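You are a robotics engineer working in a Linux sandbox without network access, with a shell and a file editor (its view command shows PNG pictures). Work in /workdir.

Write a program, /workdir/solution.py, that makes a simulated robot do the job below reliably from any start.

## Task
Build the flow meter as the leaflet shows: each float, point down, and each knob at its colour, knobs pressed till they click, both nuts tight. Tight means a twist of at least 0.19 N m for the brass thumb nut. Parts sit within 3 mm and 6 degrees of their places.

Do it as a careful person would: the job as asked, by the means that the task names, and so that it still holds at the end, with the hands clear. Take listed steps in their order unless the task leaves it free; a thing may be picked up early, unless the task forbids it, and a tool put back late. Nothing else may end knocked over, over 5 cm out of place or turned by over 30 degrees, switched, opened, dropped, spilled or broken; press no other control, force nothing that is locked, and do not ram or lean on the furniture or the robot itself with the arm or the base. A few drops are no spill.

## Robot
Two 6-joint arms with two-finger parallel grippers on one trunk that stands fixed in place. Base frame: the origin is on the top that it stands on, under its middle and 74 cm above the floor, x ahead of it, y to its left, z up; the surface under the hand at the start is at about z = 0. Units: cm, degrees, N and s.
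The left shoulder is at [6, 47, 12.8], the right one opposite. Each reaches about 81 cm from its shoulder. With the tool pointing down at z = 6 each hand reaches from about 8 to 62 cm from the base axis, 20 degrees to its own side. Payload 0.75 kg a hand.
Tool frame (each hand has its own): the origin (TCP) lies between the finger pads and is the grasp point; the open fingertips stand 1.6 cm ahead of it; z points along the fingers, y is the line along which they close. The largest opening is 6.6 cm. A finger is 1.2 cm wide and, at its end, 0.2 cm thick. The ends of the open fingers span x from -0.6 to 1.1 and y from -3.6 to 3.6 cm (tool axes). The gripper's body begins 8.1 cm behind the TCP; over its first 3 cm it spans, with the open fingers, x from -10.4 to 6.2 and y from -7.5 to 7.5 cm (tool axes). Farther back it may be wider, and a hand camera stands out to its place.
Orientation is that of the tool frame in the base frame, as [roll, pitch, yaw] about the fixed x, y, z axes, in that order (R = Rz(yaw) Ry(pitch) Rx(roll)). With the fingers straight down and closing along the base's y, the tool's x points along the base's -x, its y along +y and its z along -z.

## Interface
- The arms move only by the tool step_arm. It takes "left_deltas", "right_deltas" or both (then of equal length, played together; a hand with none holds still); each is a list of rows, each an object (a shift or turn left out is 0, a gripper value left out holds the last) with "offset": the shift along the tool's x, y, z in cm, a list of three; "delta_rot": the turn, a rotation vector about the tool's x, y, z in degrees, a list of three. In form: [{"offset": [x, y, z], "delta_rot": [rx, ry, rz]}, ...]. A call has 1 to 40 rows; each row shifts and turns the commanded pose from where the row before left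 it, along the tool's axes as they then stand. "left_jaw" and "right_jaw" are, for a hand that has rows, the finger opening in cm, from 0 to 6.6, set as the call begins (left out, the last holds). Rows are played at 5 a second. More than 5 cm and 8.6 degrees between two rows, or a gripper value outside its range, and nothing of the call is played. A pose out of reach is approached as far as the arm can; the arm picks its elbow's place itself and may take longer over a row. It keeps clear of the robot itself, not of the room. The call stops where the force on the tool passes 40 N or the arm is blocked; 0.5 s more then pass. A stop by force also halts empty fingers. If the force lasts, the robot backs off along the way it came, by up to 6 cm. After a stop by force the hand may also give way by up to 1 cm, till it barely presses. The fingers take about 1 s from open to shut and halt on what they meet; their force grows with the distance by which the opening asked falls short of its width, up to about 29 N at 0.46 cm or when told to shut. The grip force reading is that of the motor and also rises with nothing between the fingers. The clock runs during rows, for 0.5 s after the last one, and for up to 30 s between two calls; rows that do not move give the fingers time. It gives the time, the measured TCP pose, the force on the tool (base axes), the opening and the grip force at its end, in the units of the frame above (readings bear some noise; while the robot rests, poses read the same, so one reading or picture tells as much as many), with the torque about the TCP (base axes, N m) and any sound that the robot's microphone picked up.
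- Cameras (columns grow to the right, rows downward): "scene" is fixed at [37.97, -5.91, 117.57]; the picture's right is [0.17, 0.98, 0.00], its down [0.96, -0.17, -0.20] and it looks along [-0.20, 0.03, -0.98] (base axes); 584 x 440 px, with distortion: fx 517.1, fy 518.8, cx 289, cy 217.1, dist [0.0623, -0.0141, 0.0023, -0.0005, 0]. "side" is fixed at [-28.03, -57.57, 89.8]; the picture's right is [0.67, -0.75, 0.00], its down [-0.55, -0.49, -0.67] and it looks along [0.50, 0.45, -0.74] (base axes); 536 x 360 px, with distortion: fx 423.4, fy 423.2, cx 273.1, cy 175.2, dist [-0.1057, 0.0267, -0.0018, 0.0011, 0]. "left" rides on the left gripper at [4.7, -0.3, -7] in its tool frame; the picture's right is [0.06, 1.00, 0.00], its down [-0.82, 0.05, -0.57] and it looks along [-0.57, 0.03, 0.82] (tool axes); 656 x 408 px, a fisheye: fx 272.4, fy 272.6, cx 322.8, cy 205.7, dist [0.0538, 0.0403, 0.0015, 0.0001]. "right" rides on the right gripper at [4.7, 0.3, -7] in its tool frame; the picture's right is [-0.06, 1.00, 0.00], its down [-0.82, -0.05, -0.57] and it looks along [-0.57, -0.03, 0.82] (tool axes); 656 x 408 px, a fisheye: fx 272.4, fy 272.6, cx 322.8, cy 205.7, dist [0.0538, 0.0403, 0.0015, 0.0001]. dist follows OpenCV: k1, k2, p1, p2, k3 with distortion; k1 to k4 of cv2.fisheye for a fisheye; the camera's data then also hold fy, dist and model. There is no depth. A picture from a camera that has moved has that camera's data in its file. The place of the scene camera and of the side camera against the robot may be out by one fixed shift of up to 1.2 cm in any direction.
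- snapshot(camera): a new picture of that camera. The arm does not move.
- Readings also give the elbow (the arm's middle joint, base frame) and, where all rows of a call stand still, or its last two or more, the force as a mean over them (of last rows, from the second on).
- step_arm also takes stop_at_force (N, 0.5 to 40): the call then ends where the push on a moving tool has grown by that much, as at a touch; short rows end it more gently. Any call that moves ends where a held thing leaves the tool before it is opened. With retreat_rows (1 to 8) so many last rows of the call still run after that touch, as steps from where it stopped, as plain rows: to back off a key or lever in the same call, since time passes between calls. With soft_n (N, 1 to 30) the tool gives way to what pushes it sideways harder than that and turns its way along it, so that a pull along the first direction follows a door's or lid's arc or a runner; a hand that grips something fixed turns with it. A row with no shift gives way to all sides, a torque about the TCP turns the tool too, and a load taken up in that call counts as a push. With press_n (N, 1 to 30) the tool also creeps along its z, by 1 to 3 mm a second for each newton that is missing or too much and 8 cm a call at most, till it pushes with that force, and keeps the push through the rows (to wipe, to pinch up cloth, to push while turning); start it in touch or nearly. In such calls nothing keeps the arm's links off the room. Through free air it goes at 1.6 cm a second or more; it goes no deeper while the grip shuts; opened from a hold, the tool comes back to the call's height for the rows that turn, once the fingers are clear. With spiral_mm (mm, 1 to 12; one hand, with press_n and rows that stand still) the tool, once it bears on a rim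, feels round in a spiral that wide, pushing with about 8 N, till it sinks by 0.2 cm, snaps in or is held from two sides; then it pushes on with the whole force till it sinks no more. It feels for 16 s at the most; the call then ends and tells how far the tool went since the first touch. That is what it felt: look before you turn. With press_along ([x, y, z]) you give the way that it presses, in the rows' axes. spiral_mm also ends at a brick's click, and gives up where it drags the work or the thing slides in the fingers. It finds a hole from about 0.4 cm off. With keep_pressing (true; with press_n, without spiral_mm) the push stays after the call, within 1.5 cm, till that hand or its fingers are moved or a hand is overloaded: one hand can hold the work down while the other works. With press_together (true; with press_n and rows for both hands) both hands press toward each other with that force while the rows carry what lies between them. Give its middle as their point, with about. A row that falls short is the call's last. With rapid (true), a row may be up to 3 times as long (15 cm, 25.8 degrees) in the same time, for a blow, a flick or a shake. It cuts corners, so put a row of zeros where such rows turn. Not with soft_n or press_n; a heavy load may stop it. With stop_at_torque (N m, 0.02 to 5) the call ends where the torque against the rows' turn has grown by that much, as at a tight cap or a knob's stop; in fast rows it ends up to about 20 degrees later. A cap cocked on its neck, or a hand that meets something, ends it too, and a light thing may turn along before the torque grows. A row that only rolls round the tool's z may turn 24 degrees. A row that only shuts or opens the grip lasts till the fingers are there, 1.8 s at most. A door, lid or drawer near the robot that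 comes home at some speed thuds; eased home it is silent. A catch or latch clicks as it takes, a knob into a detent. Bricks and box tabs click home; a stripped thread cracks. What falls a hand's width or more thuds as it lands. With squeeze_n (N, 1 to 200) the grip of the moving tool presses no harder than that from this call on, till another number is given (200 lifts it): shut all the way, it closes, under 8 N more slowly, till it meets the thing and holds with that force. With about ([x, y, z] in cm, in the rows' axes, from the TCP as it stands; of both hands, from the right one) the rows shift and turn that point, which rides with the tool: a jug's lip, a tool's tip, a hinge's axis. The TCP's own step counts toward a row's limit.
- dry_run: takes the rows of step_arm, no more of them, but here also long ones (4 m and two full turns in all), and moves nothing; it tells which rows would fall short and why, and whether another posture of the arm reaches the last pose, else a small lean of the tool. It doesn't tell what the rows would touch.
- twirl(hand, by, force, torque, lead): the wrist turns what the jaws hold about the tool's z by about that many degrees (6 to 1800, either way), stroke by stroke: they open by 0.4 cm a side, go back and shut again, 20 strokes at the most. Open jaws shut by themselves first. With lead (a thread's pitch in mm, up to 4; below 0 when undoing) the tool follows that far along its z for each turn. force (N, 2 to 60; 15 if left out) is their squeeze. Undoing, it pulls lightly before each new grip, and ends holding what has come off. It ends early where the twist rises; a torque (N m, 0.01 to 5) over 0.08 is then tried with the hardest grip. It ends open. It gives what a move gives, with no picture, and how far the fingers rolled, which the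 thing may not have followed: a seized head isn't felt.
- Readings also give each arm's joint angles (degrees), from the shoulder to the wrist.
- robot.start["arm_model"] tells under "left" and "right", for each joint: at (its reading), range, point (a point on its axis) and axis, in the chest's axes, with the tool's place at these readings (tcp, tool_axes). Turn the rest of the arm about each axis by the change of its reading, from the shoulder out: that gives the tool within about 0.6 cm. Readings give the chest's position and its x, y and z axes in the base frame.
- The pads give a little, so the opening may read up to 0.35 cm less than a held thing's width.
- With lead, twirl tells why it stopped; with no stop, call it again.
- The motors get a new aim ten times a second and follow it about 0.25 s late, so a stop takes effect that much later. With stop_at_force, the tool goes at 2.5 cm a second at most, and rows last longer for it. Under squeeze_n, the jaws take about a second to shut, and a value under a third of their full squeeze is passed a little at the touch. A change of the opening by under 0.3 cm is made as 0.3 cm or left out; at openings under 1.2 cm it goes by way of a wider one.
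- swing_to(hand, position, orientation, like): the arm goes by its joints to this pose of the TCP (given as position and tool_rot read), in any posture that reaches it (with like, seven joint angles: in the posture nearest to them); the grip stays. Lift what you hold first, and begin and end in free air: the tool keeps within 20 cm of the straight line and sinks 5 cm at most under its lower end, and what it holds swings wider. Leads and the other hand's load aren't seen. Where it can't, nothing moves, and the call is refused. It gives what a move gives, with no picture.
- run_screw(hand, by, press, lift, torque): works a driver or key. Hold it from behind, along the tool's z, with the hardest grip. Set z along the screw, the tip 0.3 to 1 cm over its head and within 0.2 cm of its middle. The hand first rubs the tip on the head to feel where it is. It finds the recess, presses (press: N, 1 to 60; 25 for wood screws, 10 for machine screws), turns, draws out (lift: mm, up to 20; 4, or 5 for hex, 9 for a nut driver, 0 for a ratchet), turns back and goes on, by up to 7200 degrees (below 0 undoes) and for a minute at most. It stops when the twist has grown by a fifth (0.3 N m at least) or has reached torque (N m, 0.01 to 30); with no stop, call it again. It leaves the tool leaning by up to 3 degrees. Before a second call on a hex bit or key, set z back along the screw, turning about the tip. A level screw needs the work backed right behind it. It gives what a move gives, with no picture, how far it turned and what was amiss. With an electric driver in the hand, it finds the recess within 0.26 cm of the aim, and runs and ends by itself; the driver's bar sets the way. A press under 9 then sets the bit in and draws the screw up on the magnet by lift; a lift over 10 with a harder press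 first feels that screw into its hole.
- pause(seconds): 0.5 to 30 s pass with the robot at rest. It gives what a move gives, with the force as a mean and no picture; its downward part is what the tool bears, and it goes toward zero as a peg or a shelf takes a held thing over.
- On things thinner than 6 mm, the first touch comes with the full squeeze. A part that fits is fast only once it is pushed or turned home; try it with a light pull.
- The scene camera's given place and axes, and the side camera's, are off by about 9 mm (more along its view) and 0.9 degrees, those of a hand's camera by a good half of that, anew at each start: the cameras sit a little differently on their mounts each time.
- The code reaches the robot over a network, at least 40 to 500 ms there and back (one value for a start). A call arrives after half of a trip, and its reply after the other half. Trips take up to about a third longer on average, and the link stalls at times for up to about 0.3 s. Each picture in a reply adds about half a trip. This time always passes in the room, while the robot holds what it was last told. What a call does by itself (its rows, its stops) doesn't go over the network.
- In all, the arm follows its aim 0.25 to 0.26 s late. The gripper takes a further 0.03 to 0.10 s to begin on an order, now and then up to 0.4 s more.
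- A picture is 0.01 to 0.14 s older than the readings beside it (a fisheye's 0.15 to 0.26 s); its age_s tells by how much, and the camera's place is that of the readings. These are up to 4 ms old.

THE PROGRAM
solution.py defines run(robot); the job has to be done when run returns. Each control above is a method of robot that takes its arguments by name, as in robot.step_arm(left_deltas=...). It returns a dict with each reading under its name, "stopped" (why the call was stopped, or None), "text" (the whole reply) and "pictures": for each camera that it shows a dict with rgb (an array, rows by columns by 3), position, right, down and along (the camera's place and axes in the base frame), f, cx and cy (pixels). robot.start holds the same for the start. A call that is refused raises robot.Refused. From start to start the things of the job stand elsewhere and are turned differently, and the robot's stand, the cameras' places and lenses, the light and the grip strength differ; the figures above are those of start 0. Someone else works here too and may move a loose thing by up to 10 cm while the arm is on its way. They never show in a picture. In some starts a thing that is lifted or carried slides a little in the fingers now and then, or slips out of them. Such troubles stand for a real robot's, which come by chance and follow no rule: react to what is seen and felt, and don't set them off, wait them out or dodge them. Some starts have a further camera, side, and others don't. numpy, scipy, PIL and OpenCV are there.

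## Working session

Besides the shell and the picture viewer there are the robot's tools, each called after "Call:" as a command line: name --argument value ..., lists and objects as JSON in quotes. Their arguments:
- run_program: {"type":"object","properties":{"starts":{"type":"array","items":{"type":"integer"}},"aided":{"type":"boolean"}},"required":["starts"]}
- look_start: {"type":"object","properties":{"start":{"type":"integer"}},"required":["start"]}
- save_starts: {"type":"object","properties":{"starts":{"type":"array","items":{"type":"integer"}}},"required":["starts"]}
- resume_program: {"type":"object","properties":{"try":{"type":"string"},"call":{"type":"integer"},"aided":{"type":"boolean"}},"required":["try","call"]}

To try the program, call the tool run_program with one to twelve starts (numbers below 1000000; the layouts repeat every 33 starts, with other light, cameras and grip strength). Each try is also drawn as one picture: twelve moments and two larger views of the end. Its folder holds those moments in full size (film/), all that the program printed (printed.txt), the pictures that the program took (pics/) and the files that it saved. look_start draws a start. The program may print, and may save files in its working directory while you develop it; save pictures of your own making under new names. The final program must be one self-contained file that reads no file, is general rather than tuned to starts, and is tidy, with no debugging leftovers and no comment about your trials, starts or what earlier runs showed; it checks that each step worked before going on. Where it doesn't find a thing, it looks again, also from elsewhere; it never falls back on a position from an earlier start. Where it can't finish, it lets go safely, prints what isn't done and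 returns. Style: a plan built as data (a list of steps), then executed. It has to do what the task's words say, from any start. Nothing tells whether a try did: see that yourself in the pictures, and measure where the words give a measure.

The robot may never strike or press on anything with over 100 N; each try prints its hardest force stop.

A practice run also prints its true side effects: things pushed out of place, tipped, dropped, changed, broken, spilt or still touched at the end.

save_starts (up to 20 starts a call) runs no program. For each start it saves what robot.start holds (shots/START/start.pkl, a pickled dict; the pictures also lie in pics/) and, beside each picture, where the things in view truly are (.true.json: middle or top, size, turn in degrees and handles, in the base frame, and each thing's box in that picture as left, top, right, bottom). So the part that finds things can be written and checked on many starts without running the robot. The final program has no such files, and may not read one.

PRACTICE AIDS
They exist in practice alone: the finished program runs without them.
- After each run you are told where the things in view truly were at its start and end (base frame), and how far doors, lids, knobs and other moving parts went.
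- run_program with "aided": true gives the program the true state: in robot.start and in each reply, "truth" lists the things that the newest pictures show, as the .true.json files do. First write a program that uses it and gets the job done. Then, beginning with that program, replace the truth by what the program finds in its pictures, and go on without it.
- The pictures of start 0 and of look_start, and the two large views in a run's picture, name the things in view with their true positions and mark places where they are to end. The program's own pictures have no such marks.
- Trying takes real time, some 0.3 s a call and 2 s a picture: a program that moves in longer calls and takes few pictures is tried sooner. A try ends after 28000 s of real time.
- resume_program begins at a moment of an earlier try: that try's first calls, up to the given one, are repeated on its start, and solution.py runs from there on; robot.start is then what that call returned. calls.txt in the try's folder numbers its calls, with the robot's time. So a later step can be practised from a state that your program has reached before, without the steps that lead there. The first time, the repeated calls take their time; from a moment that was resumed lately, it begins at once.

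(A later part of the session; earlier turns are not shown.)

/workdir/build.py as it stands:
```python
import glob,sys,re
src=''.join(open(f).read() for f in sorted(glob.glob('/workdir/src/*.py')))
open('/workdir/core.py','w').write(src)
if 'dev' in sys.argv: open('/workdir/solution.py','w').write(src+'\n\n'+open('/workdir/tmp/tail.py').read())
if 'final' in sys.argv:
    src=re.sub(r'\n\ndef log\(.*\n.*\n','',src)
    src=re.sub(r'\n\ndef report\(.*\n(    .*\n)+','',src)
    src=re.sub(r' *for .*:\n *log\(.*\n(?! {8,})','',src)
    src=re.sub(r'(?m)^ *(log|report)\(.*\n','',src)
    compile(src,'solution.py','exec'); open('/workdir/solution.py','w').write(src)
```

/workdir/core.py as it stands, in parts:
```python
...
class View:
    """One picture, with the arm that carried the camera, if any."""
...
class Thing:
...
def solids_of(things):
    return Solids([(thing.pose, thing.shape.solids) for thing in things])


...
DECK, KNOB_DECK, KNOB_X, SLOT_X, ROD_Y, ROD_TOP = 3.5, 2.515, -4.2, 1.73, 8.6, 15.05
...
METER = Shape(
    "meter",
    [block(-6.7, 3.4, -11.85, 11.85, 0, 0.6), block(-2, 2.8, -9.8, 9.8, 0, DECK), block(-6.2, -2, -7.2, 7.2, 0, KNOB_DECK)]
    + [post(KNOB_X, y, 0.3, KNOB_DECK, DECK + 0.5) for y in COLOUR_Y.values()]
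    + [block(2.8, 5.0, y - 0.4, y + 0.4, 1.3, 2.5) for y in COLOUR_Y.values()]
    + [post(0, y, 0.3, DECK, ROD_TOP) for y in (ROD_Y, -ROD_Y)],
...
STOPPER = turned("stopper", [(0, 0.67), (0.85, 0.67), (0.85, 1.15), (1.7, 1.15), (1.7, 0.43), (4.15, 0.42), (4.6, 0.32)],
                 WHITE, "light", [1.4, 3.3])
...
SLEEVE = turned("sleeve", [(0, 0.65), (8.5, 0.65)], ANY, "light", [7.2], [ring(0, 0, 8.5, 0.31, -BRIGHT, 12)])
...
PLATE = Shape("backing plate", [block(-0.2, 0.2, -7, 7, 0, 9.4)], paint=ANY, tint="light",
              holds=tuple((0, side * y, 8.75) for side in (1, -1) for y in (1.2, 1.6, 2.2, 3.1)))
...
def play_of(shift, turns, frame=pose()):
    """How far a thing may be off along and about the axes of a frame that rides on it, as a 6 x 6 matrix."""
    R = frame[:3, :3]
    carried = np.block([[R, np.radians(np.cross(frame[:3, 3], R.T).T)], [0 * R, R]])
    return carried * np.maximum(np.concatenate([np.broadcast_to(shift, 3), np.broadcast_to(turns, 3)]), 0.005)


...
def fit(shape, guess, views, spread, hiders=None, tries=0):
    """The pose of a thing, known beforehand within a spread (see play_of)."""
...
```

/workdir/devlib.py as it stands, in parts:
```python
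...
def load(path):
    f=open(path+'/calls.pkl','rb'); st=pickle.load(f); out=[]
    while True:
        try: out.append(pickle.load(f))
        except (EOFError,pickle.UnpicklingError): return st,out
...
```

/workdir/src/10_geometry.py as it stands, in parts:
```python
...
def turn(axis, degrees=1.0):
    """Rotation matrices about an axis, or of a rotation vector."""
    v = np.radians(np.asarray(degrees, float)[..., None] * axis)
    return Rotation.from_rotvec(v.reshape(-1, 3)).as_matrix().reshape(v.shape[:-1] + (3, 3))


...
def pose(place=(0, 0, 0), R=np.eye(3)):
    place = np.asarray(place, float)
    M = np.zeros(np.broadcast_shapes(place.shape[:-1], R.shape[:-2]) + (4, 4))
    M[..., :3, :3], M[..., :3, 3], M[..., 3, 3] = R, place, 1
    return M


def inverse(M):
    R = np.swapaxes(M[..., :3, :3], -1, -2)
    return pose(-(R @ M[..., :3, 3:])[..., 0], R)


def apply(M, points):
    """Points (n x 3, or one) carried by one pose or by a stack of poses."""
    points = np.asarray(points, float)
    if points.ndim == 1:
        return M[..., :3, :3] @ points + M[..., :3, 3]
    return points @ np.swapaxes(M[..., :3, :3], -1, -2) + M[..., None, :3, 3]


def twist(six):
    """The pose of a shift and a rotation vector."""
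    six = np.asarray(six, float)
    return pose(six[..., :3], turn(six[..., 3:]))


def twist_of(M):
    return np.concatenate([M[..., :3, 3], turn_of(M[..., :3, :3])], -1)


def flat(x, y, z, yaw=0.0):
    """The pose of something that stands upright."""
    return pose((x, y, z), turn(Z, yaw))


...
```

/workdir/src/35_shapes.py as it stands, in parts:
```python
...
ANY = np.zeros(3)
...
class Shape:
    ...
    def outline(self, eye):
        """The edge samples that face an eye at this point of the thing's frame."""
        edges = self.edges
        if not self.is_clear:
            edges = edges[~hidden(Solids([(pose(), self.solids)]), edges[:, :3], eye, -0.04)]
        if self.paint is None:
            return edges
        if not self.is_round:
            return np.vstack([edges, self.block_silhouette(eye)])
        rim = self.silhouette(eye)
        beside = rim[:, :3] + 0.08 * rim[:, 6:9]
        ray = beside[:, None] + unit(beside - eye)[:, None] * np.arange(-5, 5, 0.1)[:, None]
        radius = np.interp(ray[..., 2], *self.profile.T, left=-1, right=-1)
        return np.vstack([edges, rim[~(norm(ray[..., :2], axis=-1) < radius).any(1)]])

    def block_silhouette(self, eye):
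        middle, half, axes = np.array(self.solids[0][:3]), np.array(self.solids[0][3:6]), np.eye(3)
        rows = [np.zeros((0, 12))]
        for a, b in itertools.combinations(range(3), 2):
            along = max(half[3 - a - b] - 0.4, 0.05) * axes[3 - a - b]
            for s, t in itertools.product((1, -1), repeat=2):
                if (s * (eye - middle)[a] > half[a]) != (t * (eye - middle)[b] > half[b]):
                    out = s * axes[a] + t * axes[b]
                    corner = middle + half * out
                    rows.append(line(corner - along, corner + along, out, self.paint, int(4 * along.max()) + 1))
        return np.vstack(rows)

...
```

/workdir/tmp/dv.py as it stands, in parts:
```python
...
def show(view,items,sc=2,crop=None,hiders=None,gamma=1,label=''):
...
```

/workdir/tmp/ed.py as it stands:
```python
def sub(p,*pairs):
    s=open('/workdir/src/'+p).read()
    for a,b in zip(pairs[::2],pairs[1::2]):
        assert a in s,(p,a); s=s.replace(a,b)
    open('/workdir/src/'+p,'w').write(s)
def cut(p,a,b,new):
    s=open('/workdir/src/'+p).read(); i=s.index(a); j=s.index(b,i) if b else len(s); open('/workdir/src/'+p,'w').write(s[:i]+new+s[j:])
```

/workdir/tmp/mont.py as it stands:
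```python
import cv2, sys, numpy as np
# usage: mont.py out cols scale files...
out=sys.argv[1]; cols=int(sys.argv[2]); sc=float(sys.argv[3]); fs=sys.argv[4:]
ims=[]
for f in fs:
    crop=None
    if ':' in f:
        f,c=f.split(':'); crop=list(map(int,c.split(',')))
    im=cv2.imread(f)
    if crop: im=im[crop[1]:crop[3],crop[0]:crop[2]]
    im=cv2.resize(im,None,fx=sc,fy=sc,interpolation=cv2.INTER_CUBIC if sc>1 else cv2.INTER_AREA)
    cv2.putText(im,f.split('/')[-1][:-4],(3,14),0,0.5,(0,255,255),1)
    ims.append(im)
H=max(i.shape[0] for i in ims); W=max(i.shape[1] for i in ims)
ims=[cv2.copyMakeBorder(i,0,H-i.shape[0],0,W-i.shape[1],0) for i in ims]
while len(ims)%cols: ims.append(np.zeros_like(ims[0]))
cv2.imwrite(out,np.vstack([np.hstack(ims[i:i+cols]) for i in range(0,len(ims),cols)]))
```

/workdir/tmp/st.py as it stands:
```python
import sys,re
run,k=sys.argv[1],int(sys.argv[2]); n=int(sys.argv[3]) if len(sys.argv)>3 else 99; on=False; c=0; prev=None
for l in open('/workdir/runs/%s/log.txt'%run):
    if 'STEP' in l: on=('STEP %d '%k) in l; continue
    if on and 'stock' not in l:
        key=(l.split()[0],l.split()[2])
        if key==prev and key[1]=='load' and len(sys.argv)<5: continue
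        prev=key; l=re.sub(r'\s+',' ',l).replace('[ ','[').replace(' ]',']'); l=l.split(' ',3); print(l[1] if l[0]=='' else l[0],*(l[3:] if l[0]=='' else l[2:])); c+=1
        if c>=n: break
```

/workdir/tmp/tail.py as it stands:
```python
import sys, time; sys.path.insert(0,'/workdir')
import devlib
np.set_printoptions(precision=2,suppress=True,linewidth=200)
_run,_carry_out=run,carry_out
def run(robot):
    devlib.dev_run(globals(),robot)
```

View /workdir/tmp/o.png

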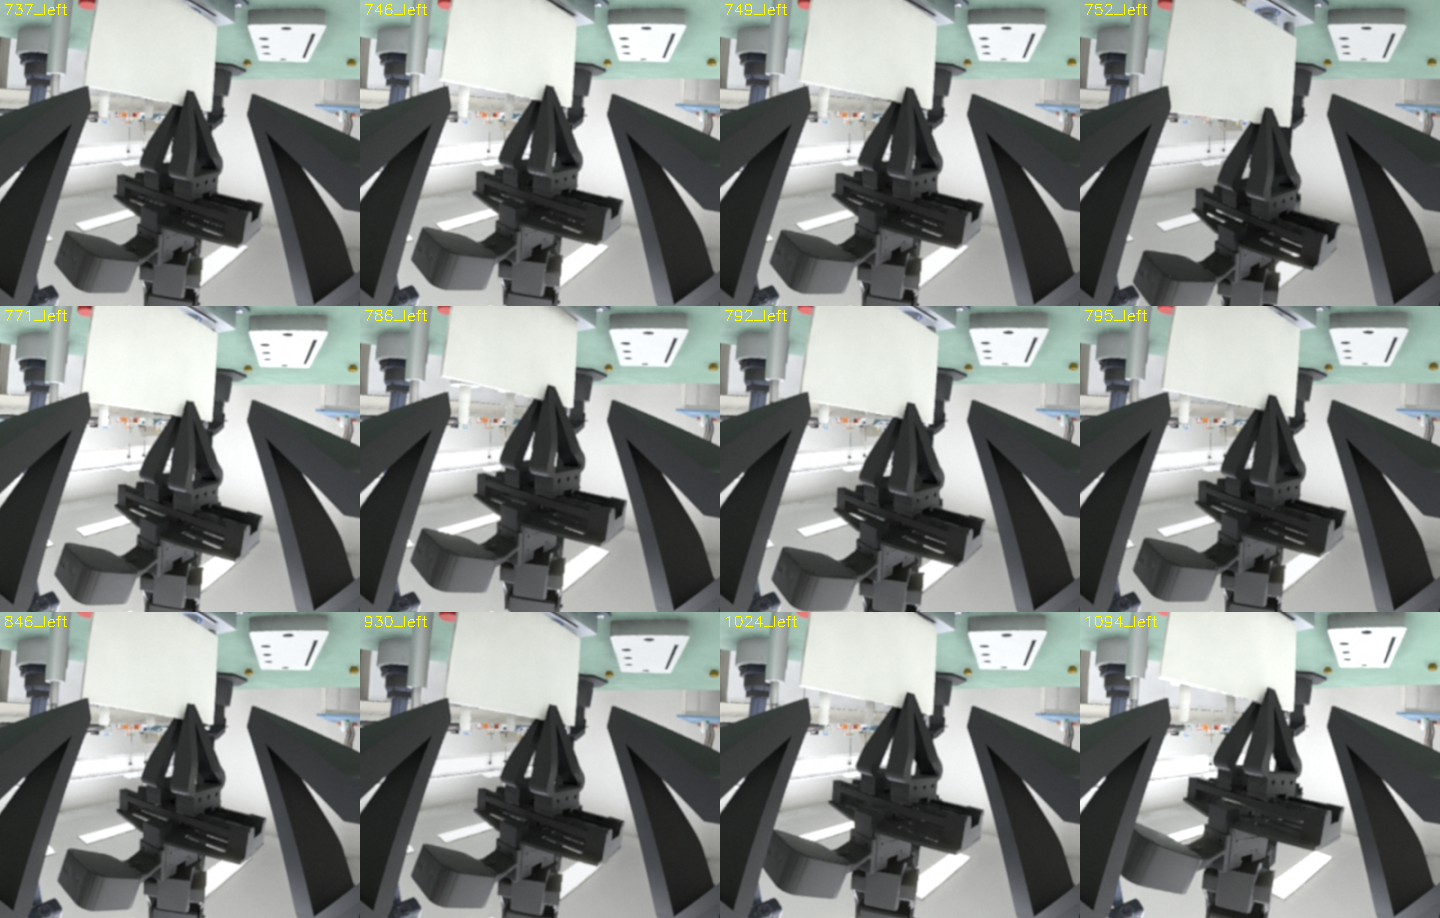

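```bash
cd /workdir/runs/028_start63/pics && python3 /workdir/tmp/mont.py /workdir/tmp/o.png 3 2.2 $(for n in 734 737 743 746 749 766 783 786 843; do echo ${n}_left.png:170,0,400,170; done); sed -n 728,770p ../calls.txt | tr '\n' ';'
```

```text
728 1095.9 s step_arm;729 1097.1 s step_arm;730 1098.4 s step_arm;731 1099.5 s pause;732 1099.5 s snapshot;733 1100.7 s step_arm;734 1101.8 s pause;735 1101.8 s snapshot;736 1103.2 s step_arm;737 1104.2 s pause;738 1104.3 s snapshot;739 1105.4 s step_arm;740 1106.4 s pause;741 1106.5 s snapshot;742 1107.5 s step_arm;743 1108.5 s pause;744 1108.5 s snapshot;745 1109.9 s step_arm;746 1111.0 s step_arm;747 1112.2 s step_arm;748 1113.6 s step_arm;749 1114.6 s pause;750 1114.7 s snapshot;751 1116.0 s step_arm;752 1117.1 s pause;753 1117.1 s snapshot;754 1118.6 s step_arm;755 1119.6 s pause;756 1119.7 s snapshot;757 1120.8 s step_arm;758 1121.9 s pause;759 1121.9 s snapshot;760 1123.0 s step_arm;761 1124.1 s pause;762 1124.2 s snapshot;763 1125.5 s step_arm;764 1126.9 s step_arm;765 1127.9 s pause;766 1128.0 s snapshot;767 1129.4 s step_arm;768 1130.5 s pause;769 1130.5 s snapshot;770 1131.9 s step_arm;
```

View /workdir/tmp/o.png

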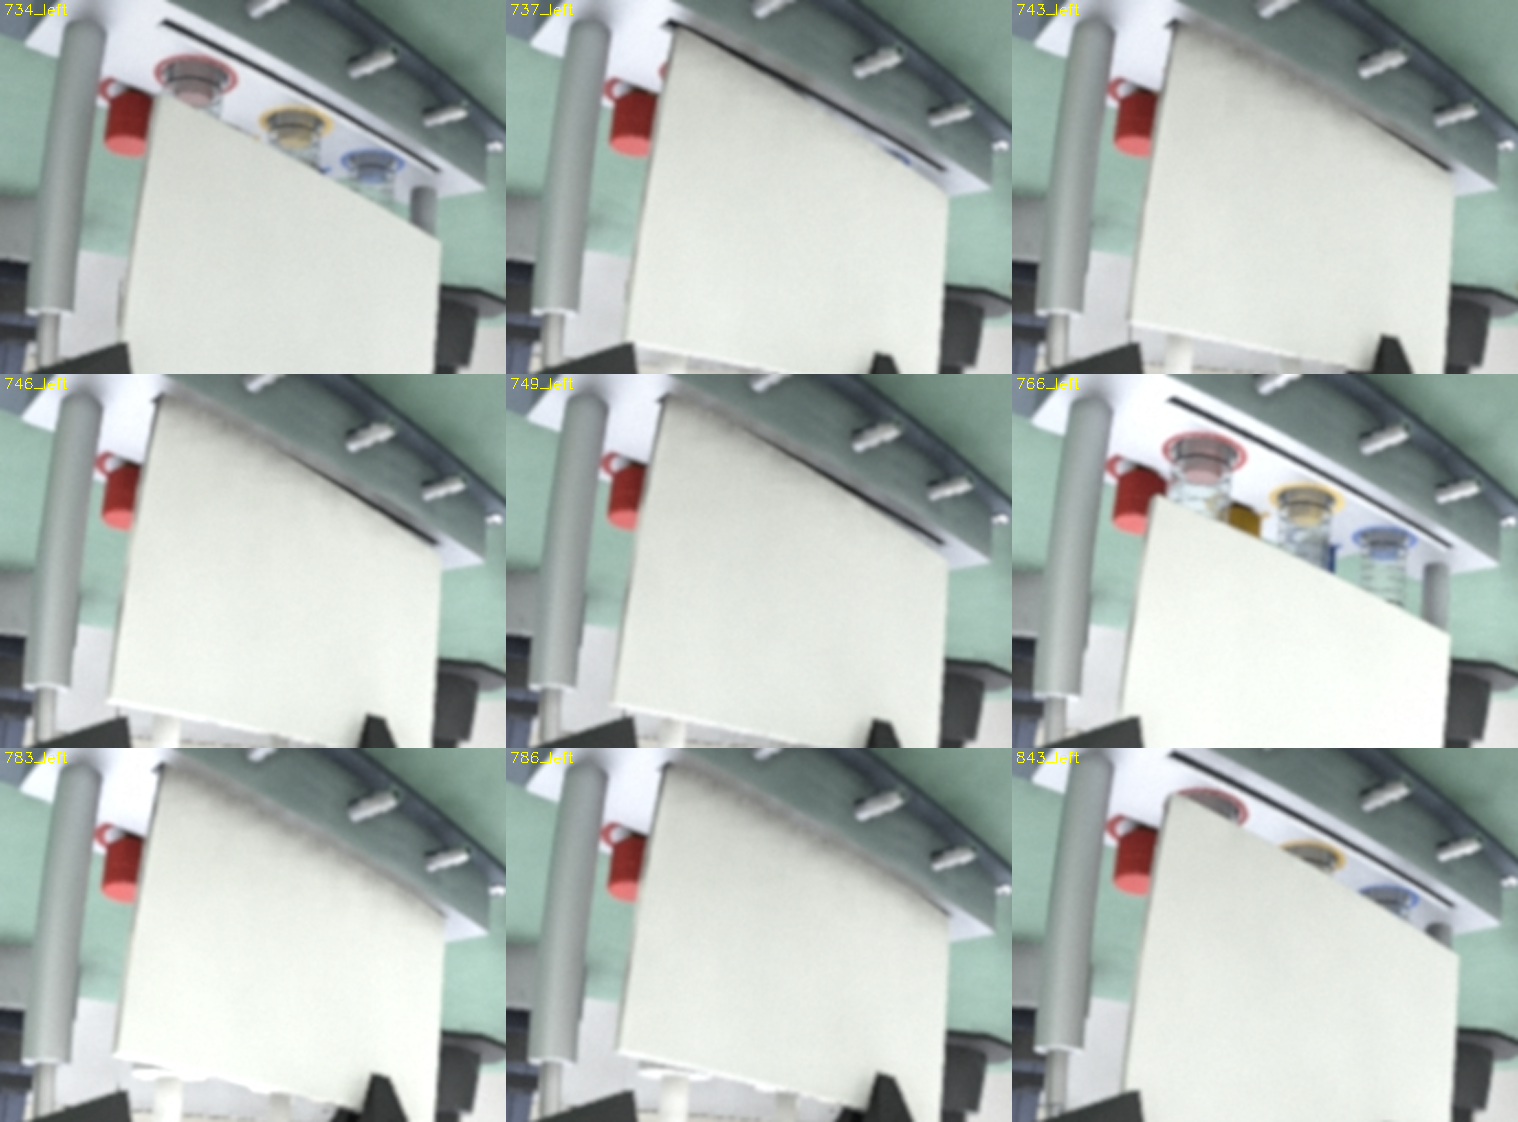

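```bash
cd /workdir/runs/028_start42/pics && python3 /workdir/tmp/mont.py /workdir/tmp/o.png 3 1.5 $(for n in 742 751 754 758 761 792; do echo ${n}_left.png:160,0,490,240; done); cd ..; grep -n snapshot calls.txt | awk -F'[: ]' '$2>715 && $2<770{printf "%s ",$2}'; sed -n 738,764p calls.txt | tr '\n' ';'
```

```text
719 722 725 736 743 747 750 753 768 738 1194.0 s step_arm;739 1195.5 s step_arm;740 1196.9 s step_arm;741 1198.2 s step_arm;742 1199.3 s pause;743 1199.5 s snapshot;744 1201.3 s step_arm;745 1203.4 s step_arm;746 1204.6 s pause;747 1204.8 s snapshot;748 1208.8 s step_arm;749 1210.0 s pause;750 1210.2 s snapshot;751 1212.4 s step_arm;752 1213.6 s pause;753 1213.8 s snapshot;754 1215.4 s step_arm;755 1216.7 s step_arm;756 1218.0 s step_arm;757 1219.2 s step_arm;758 1220.5 s step_arm;759 1222.1 s step_arm;760 1223.4 s step_arm;761 1224.7 s step_arm;762 1226.0 s step_arm;763 1227.3 s step_arm;764 1228.6 s step_arm;
```

View /workdir/tmp/o.png

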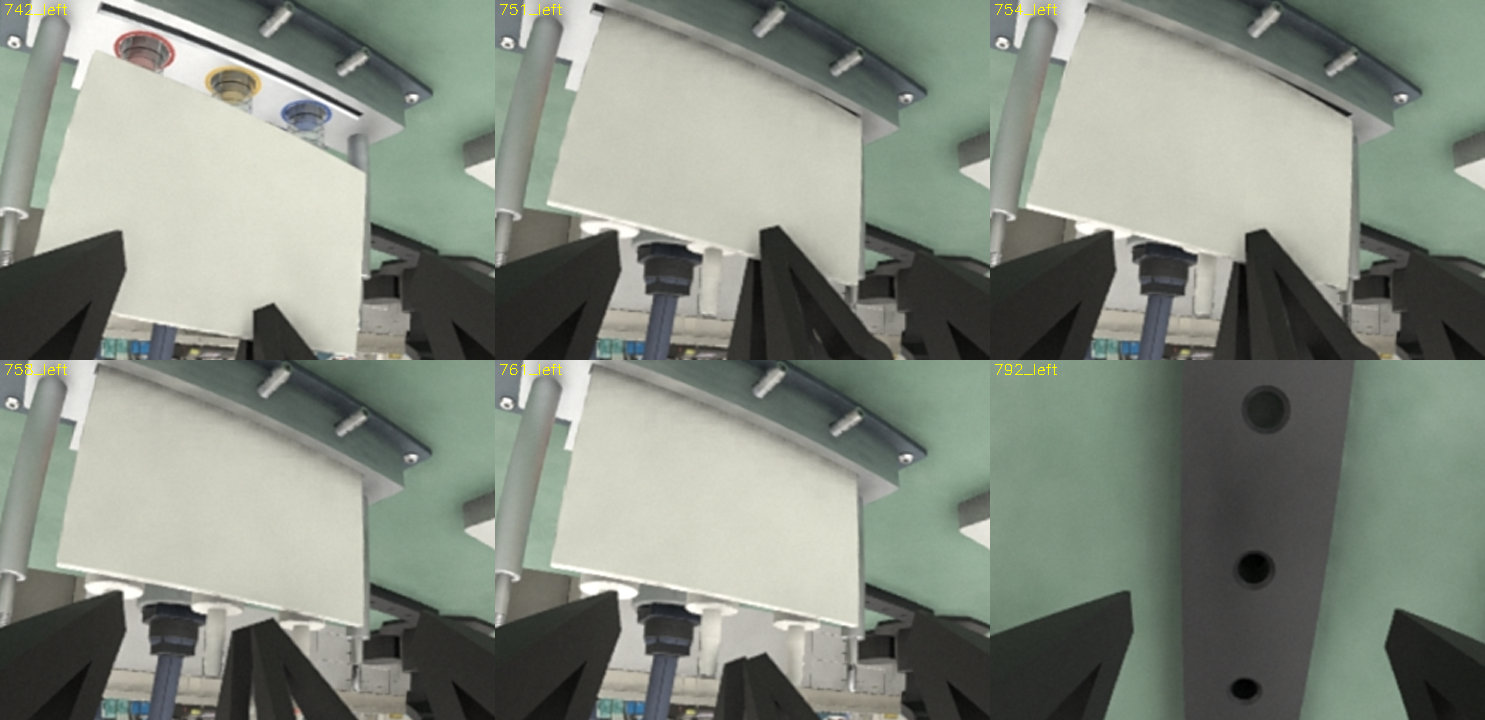

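```bash
cd /workdir && cat runs/028_start42/pics/758_left.json | head -c 600; cat > tmp/pl.py <<'E'
from dv import *
import json
def pic(run,name):
    j=json.load(open(f'runs/{run}/pics/{name}.json')); j['rgb']=cv2.imread(f'runs/{run}/pics/{name}.png')[:,:,::-1].copy(); j.setdefault('f',j.get('fx')); return View(j)
if __name__=='__main__':
  run=sys.argv[1]; M=flat(*map(float,sys.argv[2].split(',')),0); ims=[]
  for name in sys.argv[3:]:
    v=pic(run,name); P=M@pose((SLOT_X,0,2.4))
    m=max((fit(METER,M@pose(R=turn(Z,a)),[v],play_of(1.0,2.),solids_of([Thing(PLATE,P)]),20000) for a in(-3,0,3)),key=lambda f:f.count)
    m=fit(METER,m.pose,[v],play_of(.3,1.),solids_of([Thing(PLATE,m.pose@pose((SLOT_X,0,2.4)))]),2000)
    P=m.pose@pose((SLOT_X,0,2.4)); print(name,'meter %.2f/%.0f'%(m.support,m.count),twist_of(inverse(M)@m.pose))
    for lean in (0,3):
        f=fit(PLATE,P@pose(R=turn(Y,lean)),[v],play_of((0.05, 0.08, 0.05), (0.3, 2, 0.3)),solids_of([Thing(METER,m.pose)]),600)
        print('  ',lean,'%.2f/%.0f'%(f.support,f.count),twist_of(inverse(P)@f.pose))
    ims.append(show(v,[(METER,m.pose),(PLATE,f.pose)],2,(330,240),label=name))
  cv2.imwrite('tmp/o.png',np.hstack(ims))
E
python3 tmp/pl.py 028_start42 32,10 758_left 761_left
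```

```text
{"position": [48.07, 17.17, 15.94], "right": [0.5164, -0.854, -0.0636], "down": [-0.0793, -0.1216, 0.9894], "along": [-0.8527, -0.5059, -0.1305], "f": 272.4, "cx": 322.8, "cy": 205.7, "fy": 272.6, "dist": [0.0538, 0.0403, 0.0015, 0.0001], "model": "fisheye", "age_s": 0.195}758_left meter 0.89/36 [ 0.81 -0.15 -0.91  0.84 -0.66  0.49]
   0 0.89/55 [ 0.02 -0.05  0.14  0.28 -0.89  0.28]
   3 0.90/56 [ 0.01 -0.04  0.15  0.29 -0.69  0.24]
761_left meter 0.89/35 [ 0.82 -0.14 -0.91  0.8  -0.73  0.52]
   0 0.88/55 [ 0.01 -0.05  0.14  0.32 -0.85  0.29]
   3 0.89/55 [ 0.01 -0.05  0.15  0.32 -0.65  0.25]
```

```bash
cd /workdir && cat tmp/tr.py; python3 tmp/tr.py 024_start24 backing 606 1000 | tail -12; grep STEP runs/024_start24/log.txt | tail -4;  python3 tmp/pl.py 028_start42 32,10 792_left >/dev/null 2>&1; cd runs/028_start42/pics; python3 /workdir/tmp/mont.py /workdir/tmp/o.png 3 0.8 $(for n in 804_left 807_left 810_left 825_left 892_left 998_left; do echo ${n}.png; done)
```

```text
# truth track of one thing: tr.py RUN name [from]
import sys; sys.path.insert(0,'/workdir')
from devlib import load
import numpy as np
st,calls=load('/workdir/runs/'+sys.argv[1]); last=None; a=int(sys.argv[3]) if len(sys.argv)>3 else 0; b=int(sys.argv[4]) if len(sys.argv)>4 else 9999
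for i,(n,kw,r) in enumerate(calls):
    if isinstance(r,str) or not a<=i+1<=b: continue
    T=[(tuple(t['centre']),t.get('tilt'),t.get('yaw',t.get('turn'))) for t in r.get('truth') or [] if sys.argv[2] in t['name'] and 'holder' not in t['name']]
    if T and T!=last: print(i+1,n,*T)
    last=T or last
629 step_arm ((34.1, 10.3, 8.4), 4, -91.0)
630 step_arm ((33.9, 10.3, 8.6), 4, -90.0)
631 step_arm ((33.9, 10.6, 9.2), 4, -90.0)
632 step_arm ((34.0, 10.6, 9.1), 4, -90.0)
633 step_arm ((33.9, 10.3, 8.0), 3, -90.0)
634 step_arm ((33.8, 10.2, 8.5), 3, -90.0)
635 step_arm ((34.0, 10.5, 9.2), 4, -90.0)
636 step_arm ((34.1, 10.5, 9.3), 4, -90.0)
637 step_arm ((34.0, 10.6, 7.7), 4, -90.0)
638 step_arm ((33.9, 9.9, 7.6), 4, -90.0)
639 step_arm ((34.0, 10.0, 7.8), 2, -90.0)
640 step_arm ((34.1, 10.0, 7.1), 3, -90.0)
 606   871 STEP 14 real 1004
 644   926 STEP 15 real 1063
 680   984 STEP 16 real 1130
 804  1181 STEP 17 real 1338
```

View /workdir/tmp/o.png

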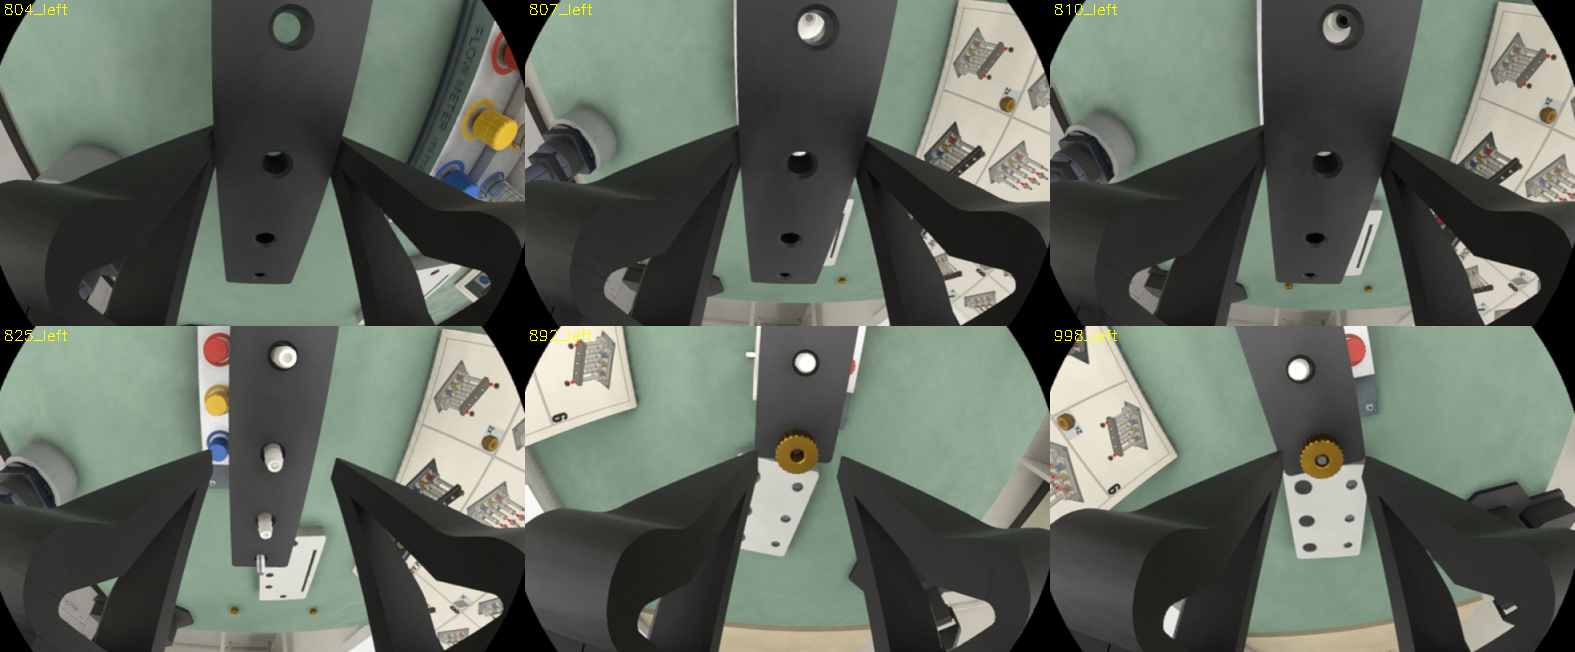

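```bash
cd /workdir && cat > tmp/pl2.py <<'E'
from pl import *
run='028_start42'; M=flat(32,10,0); ims=[]
v=pic(run,'742_left'); g=M@twist([ 0.81,-0.15,-0.91,0.84,-0.66,0.49])
m=fit(METER,g,[v],play_of(.3,2.),solids_of([Thing(PLATE,g@pose((SLOT_X,0,6.4)))]),5000); print(m.support,m.count,twist_of(inverse(M)@m.pose))
ims.append(show(v,[(METER,m.pose)],2.5,(330,240)))
v=pic(run,'761_left'); P=m.pose@pose((SLOT_X,0,2.4))
for lean in (0,3):
    f=fit(PLATE,P@pose(R=turn(Y,lean)),[v],play_of((0.05, 0.08, 0.05), (0.3, 2, 0.3)),solids_of([Thing(METER,m.pose)]),600)
    print('  ',lean,'%.2f/%.0f'%(f.support,f.count),twist_of(inverse(P)@f.pose))
ims.append(show(v,[(PLATE,P),(SLEEVE,m.pose@pose((0,8.6,3.45))),(STOPPER,m.pose@pose((0,4.6,10.12)))],2.5,(330,240)))
cv2.imwrite('tmp/o.png',np.hstack(ims))
E
python3 tmp/pl2.py
```

```text
0.7345312782316492 85.94015955310296 [ 0.93 -0.12 -0.85  1.37 -0.94  0.02]
   0 0.93/58 [ 0.01  0.    0.1   0.04 -0.7   0.19]
   3 0.93/58 [ 0.01  0.    0.11  0.03 -0.52  0.16]
```

View /workdir/tmp/o.png

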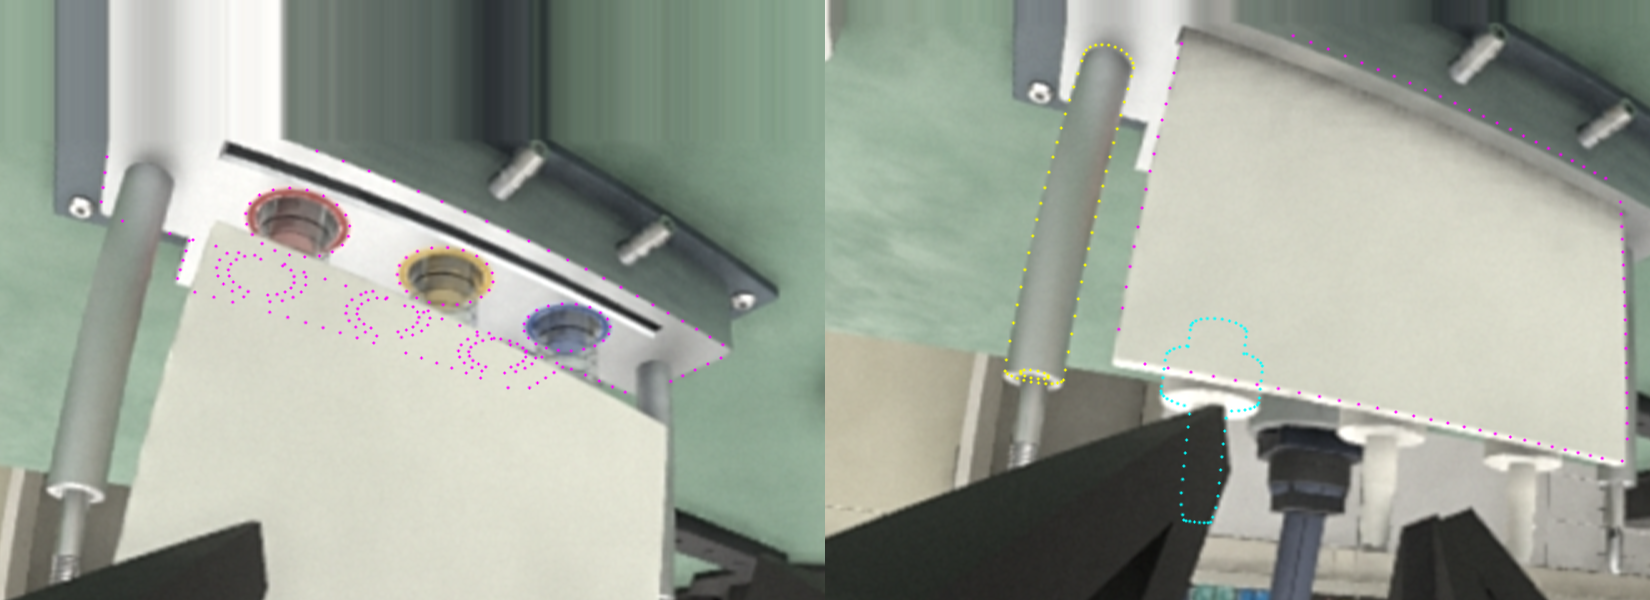

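```bash
cd /workdir && for r in 024_start1 024_start5 024_start10 024_start13 024_start4 024_start6 024_start20 024_start2 025_start19 026_start29 027_start10; do a=$(grep "STEP 15" runs/$r/log.txt | awk '{print $1}'); b=$(grep "STEP 16" runs/$r/log.txt | awk '{print $1}'); case $r in 024*) o=$a;; *) o=$((a-$(grep "STEP 14" runs/$r/log.txt | awk '{print $1}')));; esac; echo "$r bar $a..$b: $(python3 tmp/tr.py $r backing $o 2000 | sed 's/step_arm //; s/[()]//g' | tr '\n' '|' | cut -c1-330)"; done; python3 tmp/st.py 024_start1 15 | cut -c1-160
```

```text
024_start1 bar 707..744: 707 snapshot 33.8, 10.0, 7.1, 0, -90.0|
024_start5 bar 643..681: 643 snapshot 33.8, 5.1, 7.1, 0, -90.0|
024_start10 bar 598..663: 598 snapshot 28.8, 15.1, 7.1, 0, 90.0|
024_start13 bar 729..762: 729 snapshot 28.8, 5.0, 7.1, 0, -90.0|
024_start4 bar 747..783: 747 snapshot 33.8, 0.1, 7.1, 0, -90.0|
024_start6 bar 755..786: 755 snapshot 33.8, -5.0, 7.1, 0, -90.0|
024_start20 bar 636..674: 636 snapshot 23.8, 5.1, 7.1, 0, -90.0|
024_start2 bar 651..684: 651 snapshot 33.8, 10.0, 7.1, 0, -90.0|
025_start19 bar 636..: 47 snapshot 33.8, 10.1, 7.1, 0, -90.0|
026_start29 bar 643..: 92 pause 33.8, 15.0, 7.1, 0, -90.0|
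027_start10 bar 607..: 46 snapshot 28.8, 15.1, 7.1, 0, 90.0|
709 head bar left cost 1.4 final True lean 7 8 at [23.37 -10.56 0.8] opening 5.8 
713 head bar 0.72/83 [-0.1 -0.04 0.06 0.22 -0. -0.15] | err [0.14 0.03 0.06] tilt 0/0 
719 head bar 0.71/82 [0.02 0.03 0.02 -0.13 -0.02 0.08] | err [0.13 0. 0.08] tilt 0/0 
720 grip off [0.03 -0. 0.05 -0.05 -0.1 0.11] width 4.37 force 32.6 
723 load 0.60/70 [-0.02 0.01 0.02 0.02 -0.06 -0.11] w 4.37 | err [0.18 -0.04 0.08] tilt 1/1 
726 load 0.63/73 [0.02 -0. 0. 0.02 -0.03 -0.01] w 4.37 | err [0.03 0.07 0.04] tilt 1/1 
726 meter 0.00/0 [-32.07 -9.89 -0.01 0. 0. -0.29] 
729 load 0.63/73 [-0. -0. -0. 0.02 0.02 -0.] w 4.37 | err [-0.01 0.07 0.07] tilt 0/0 
729 meter 0.00/0 [0. 0. 0. 0. 0. 0.] 
734 settled [-0.01 -0.03 3.33 -0.28 -0.11] F [0.8, -1.7, -0.8] 4.37 
735 plunged [-0.1 -0.01 2.54 0.02 0.19] F [0.8, -1.4, 1.3] 4.37 
737 push 5 [-0.02 -0.1 0.1 0.21 0.54] F [2.6, -4.7, 8.6] 4.37 
738 push 12 [-0.03 -0.1 0.1 0.22 1.13] F [3.3, -6.6, 17.1] 4.37 
739 push 16 [-0.03 -0.09 0.1 0.23 1.52] F [3.6, -7.6, 17.6] 4.37 
740 release [-0.03 -0.1 0.11 0.23 1.62] F [1.2, -0.9, 0.7] 4.37 
744 seat 0.70/68 [0.03 0.1 0.09 -0.32 0.24 0.05] | err [0.04 0. 0.1] tilt 0/0 
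```

```bash
cd /workdir && cat > tmp/pl3.py <<'E'
from pl import *
run='028_start63'; M=flat(32,0,0); ims=[]
v=pic(run,'734_left'); H=lambda g,h: solids_of([Thing(PLATE,g@pose((SLOT_X,0,h)))])
m=max((fit(METER,M@pose(R=turn(Z,a)),[v],play_of(1.0,2.),H(M,6.5),30000) for a in(-3,0,3)),key=lambda f:f.count)
m=fit(METER,m.pose,[v],play_of(.3,1.),H(m.pose,6.5),2000); print(m.support,m.count,twist_of(inverse(M)@m.pose))
ims.append(show(v,[(METER,m.pose)],2,(270,220),H(m.pose,6.5)))
for n,z in (('734',6.5),('737',4.5),('743',3),('746',3),('749',3),('783',3),('786',3)):
    v=pic(run,n+'_left'); P=m.pose@pose((SLOT_X,0,z),turn(np.array((-4,1.5,0.))))
    f=fit(PLATE,P,[v],play_of((0.1, 0.3, 0.3), (2.5, .6, 0.4)),solids_of([Thing(METER,m.pose)]),4000)
    print(n,'%.2f/%.0f'%(f.support,f.count),apply(inverse(m.pose)@f.pose,[(0,-7,0),(0,7,0)]).ravel())
    if n in('737','749'): ims.append(show(v,[(PLATE,f.pose)],2,(270,220),solids_of([Thing(METER,m.pose)])))
cv2.imwrite('tmp/o.png',np.hstack(ims))
E
python3 tmp/pl3.py
```

```text
0.4495357099916255 89.9071419983251 [ 1.15 -1.89  3.61 -5.67  2.37  3.67]
734 0.76/70 [ 1.88 -7.13  6.85  1.79  6.82  5.74]
737 0.76/70 [ 1.8  -7.3   4.64  1.75  6.65  3.45]
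743 0.73/58 [ 1.87 -7.19  3.91  1.78  6.77  2.9 ]
746 0.71/60 [ 1.93 -7.02  4.16  1.78  6.94  3.04]
749 0.69/61 [ 1.99 -7.    4.34  1.8   6.95  3.14]
783 0.74/50 [ 1.84 -7.17  3.61  1.76  6.78  2.45]
786 0.74/51 [ 1.84 -7.09  3.65  1.75  6.86  2.43]
```

View /workdir/tmp/o.png

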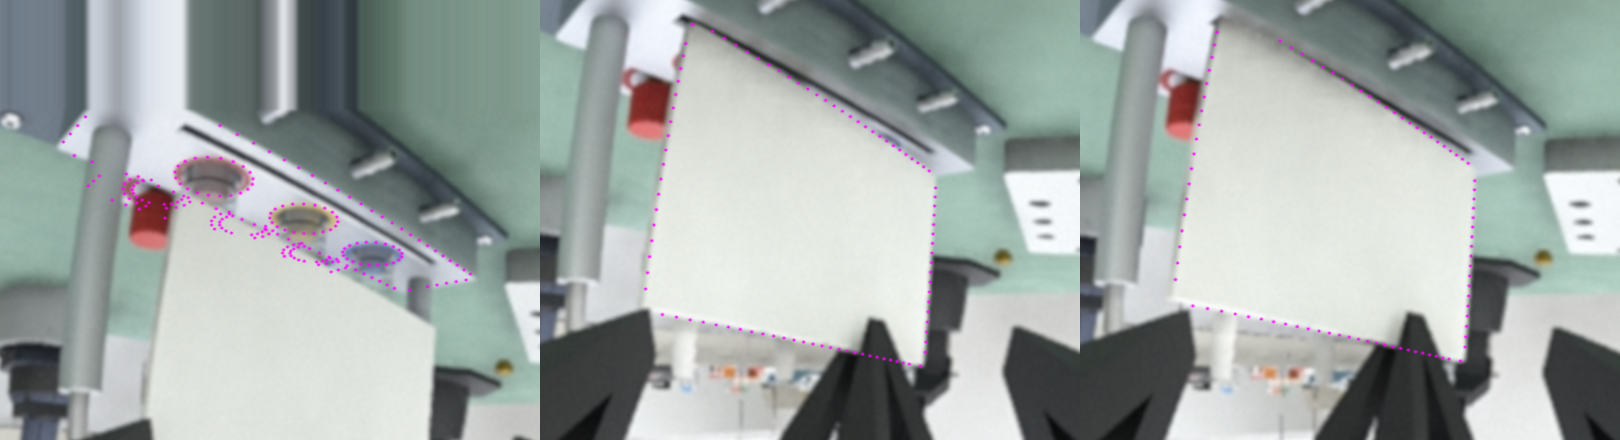

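```bash
cd /workdir/tmp && cat > e1.py <<'E'
from ed import *
sub('35_shapes.py','''                if (s * (eye - middle)[a] > half[a]) != (t * (eye - middle)[b] > half[b]):
''','''                faces_seen = int(s * (eye - middle)[a] > half[a]) + int(t * (eye - middle)[b] > half[b])
                if faces_seen == 1 or faces_seen and self.paint is ANY:
''','self.block_silhouette(eye)','self.block_edges(eye)','def block_silhouette','def block_edges')
E
python3 e1.py; cd ..; python3 build.py; python3 tmp/pl3.py; python3 tmp/pl2.py
```

```text
0.4495357099916255 89.9071419983251 [ 1.15 -1.89  3.61 -5.67  2.37  3.67]
734 0.72/100 [ 1.97 -6.95  6.9   1.77  7.    5.71]
737 0.71/97 [ 1.9  -7.12  4.68  1.74  6.82  3.45]
743 0.65/82 [ 1.97 -7.01  3.95  1.78  6.95  2.88]
746 0.63/82 [ 2.03 -6.86  4.21  1.8   7.09  3.03]
749 0.56/74 [ 2.01 -6.85  4.36  1.81  7.09  3.11]
783 0.61/69 [ 1.93 -6.99  3.69  1.78  6.95  2.44]
786 0.63/72 [ 1.94 -6.9   3.74  1.77  7.03  2.43]
0.7345312782316492 85.94015955310296 [ 0.93 -0.12 -0.85  1.37 -0.94  0.02]
   0 0.83/89 [ 0.01  0.01  0.08  0.05 -0.47  0.17]
   3 0.84/90 [ 0.    0.01  0.09  0.05 -0.3   0.14]
```

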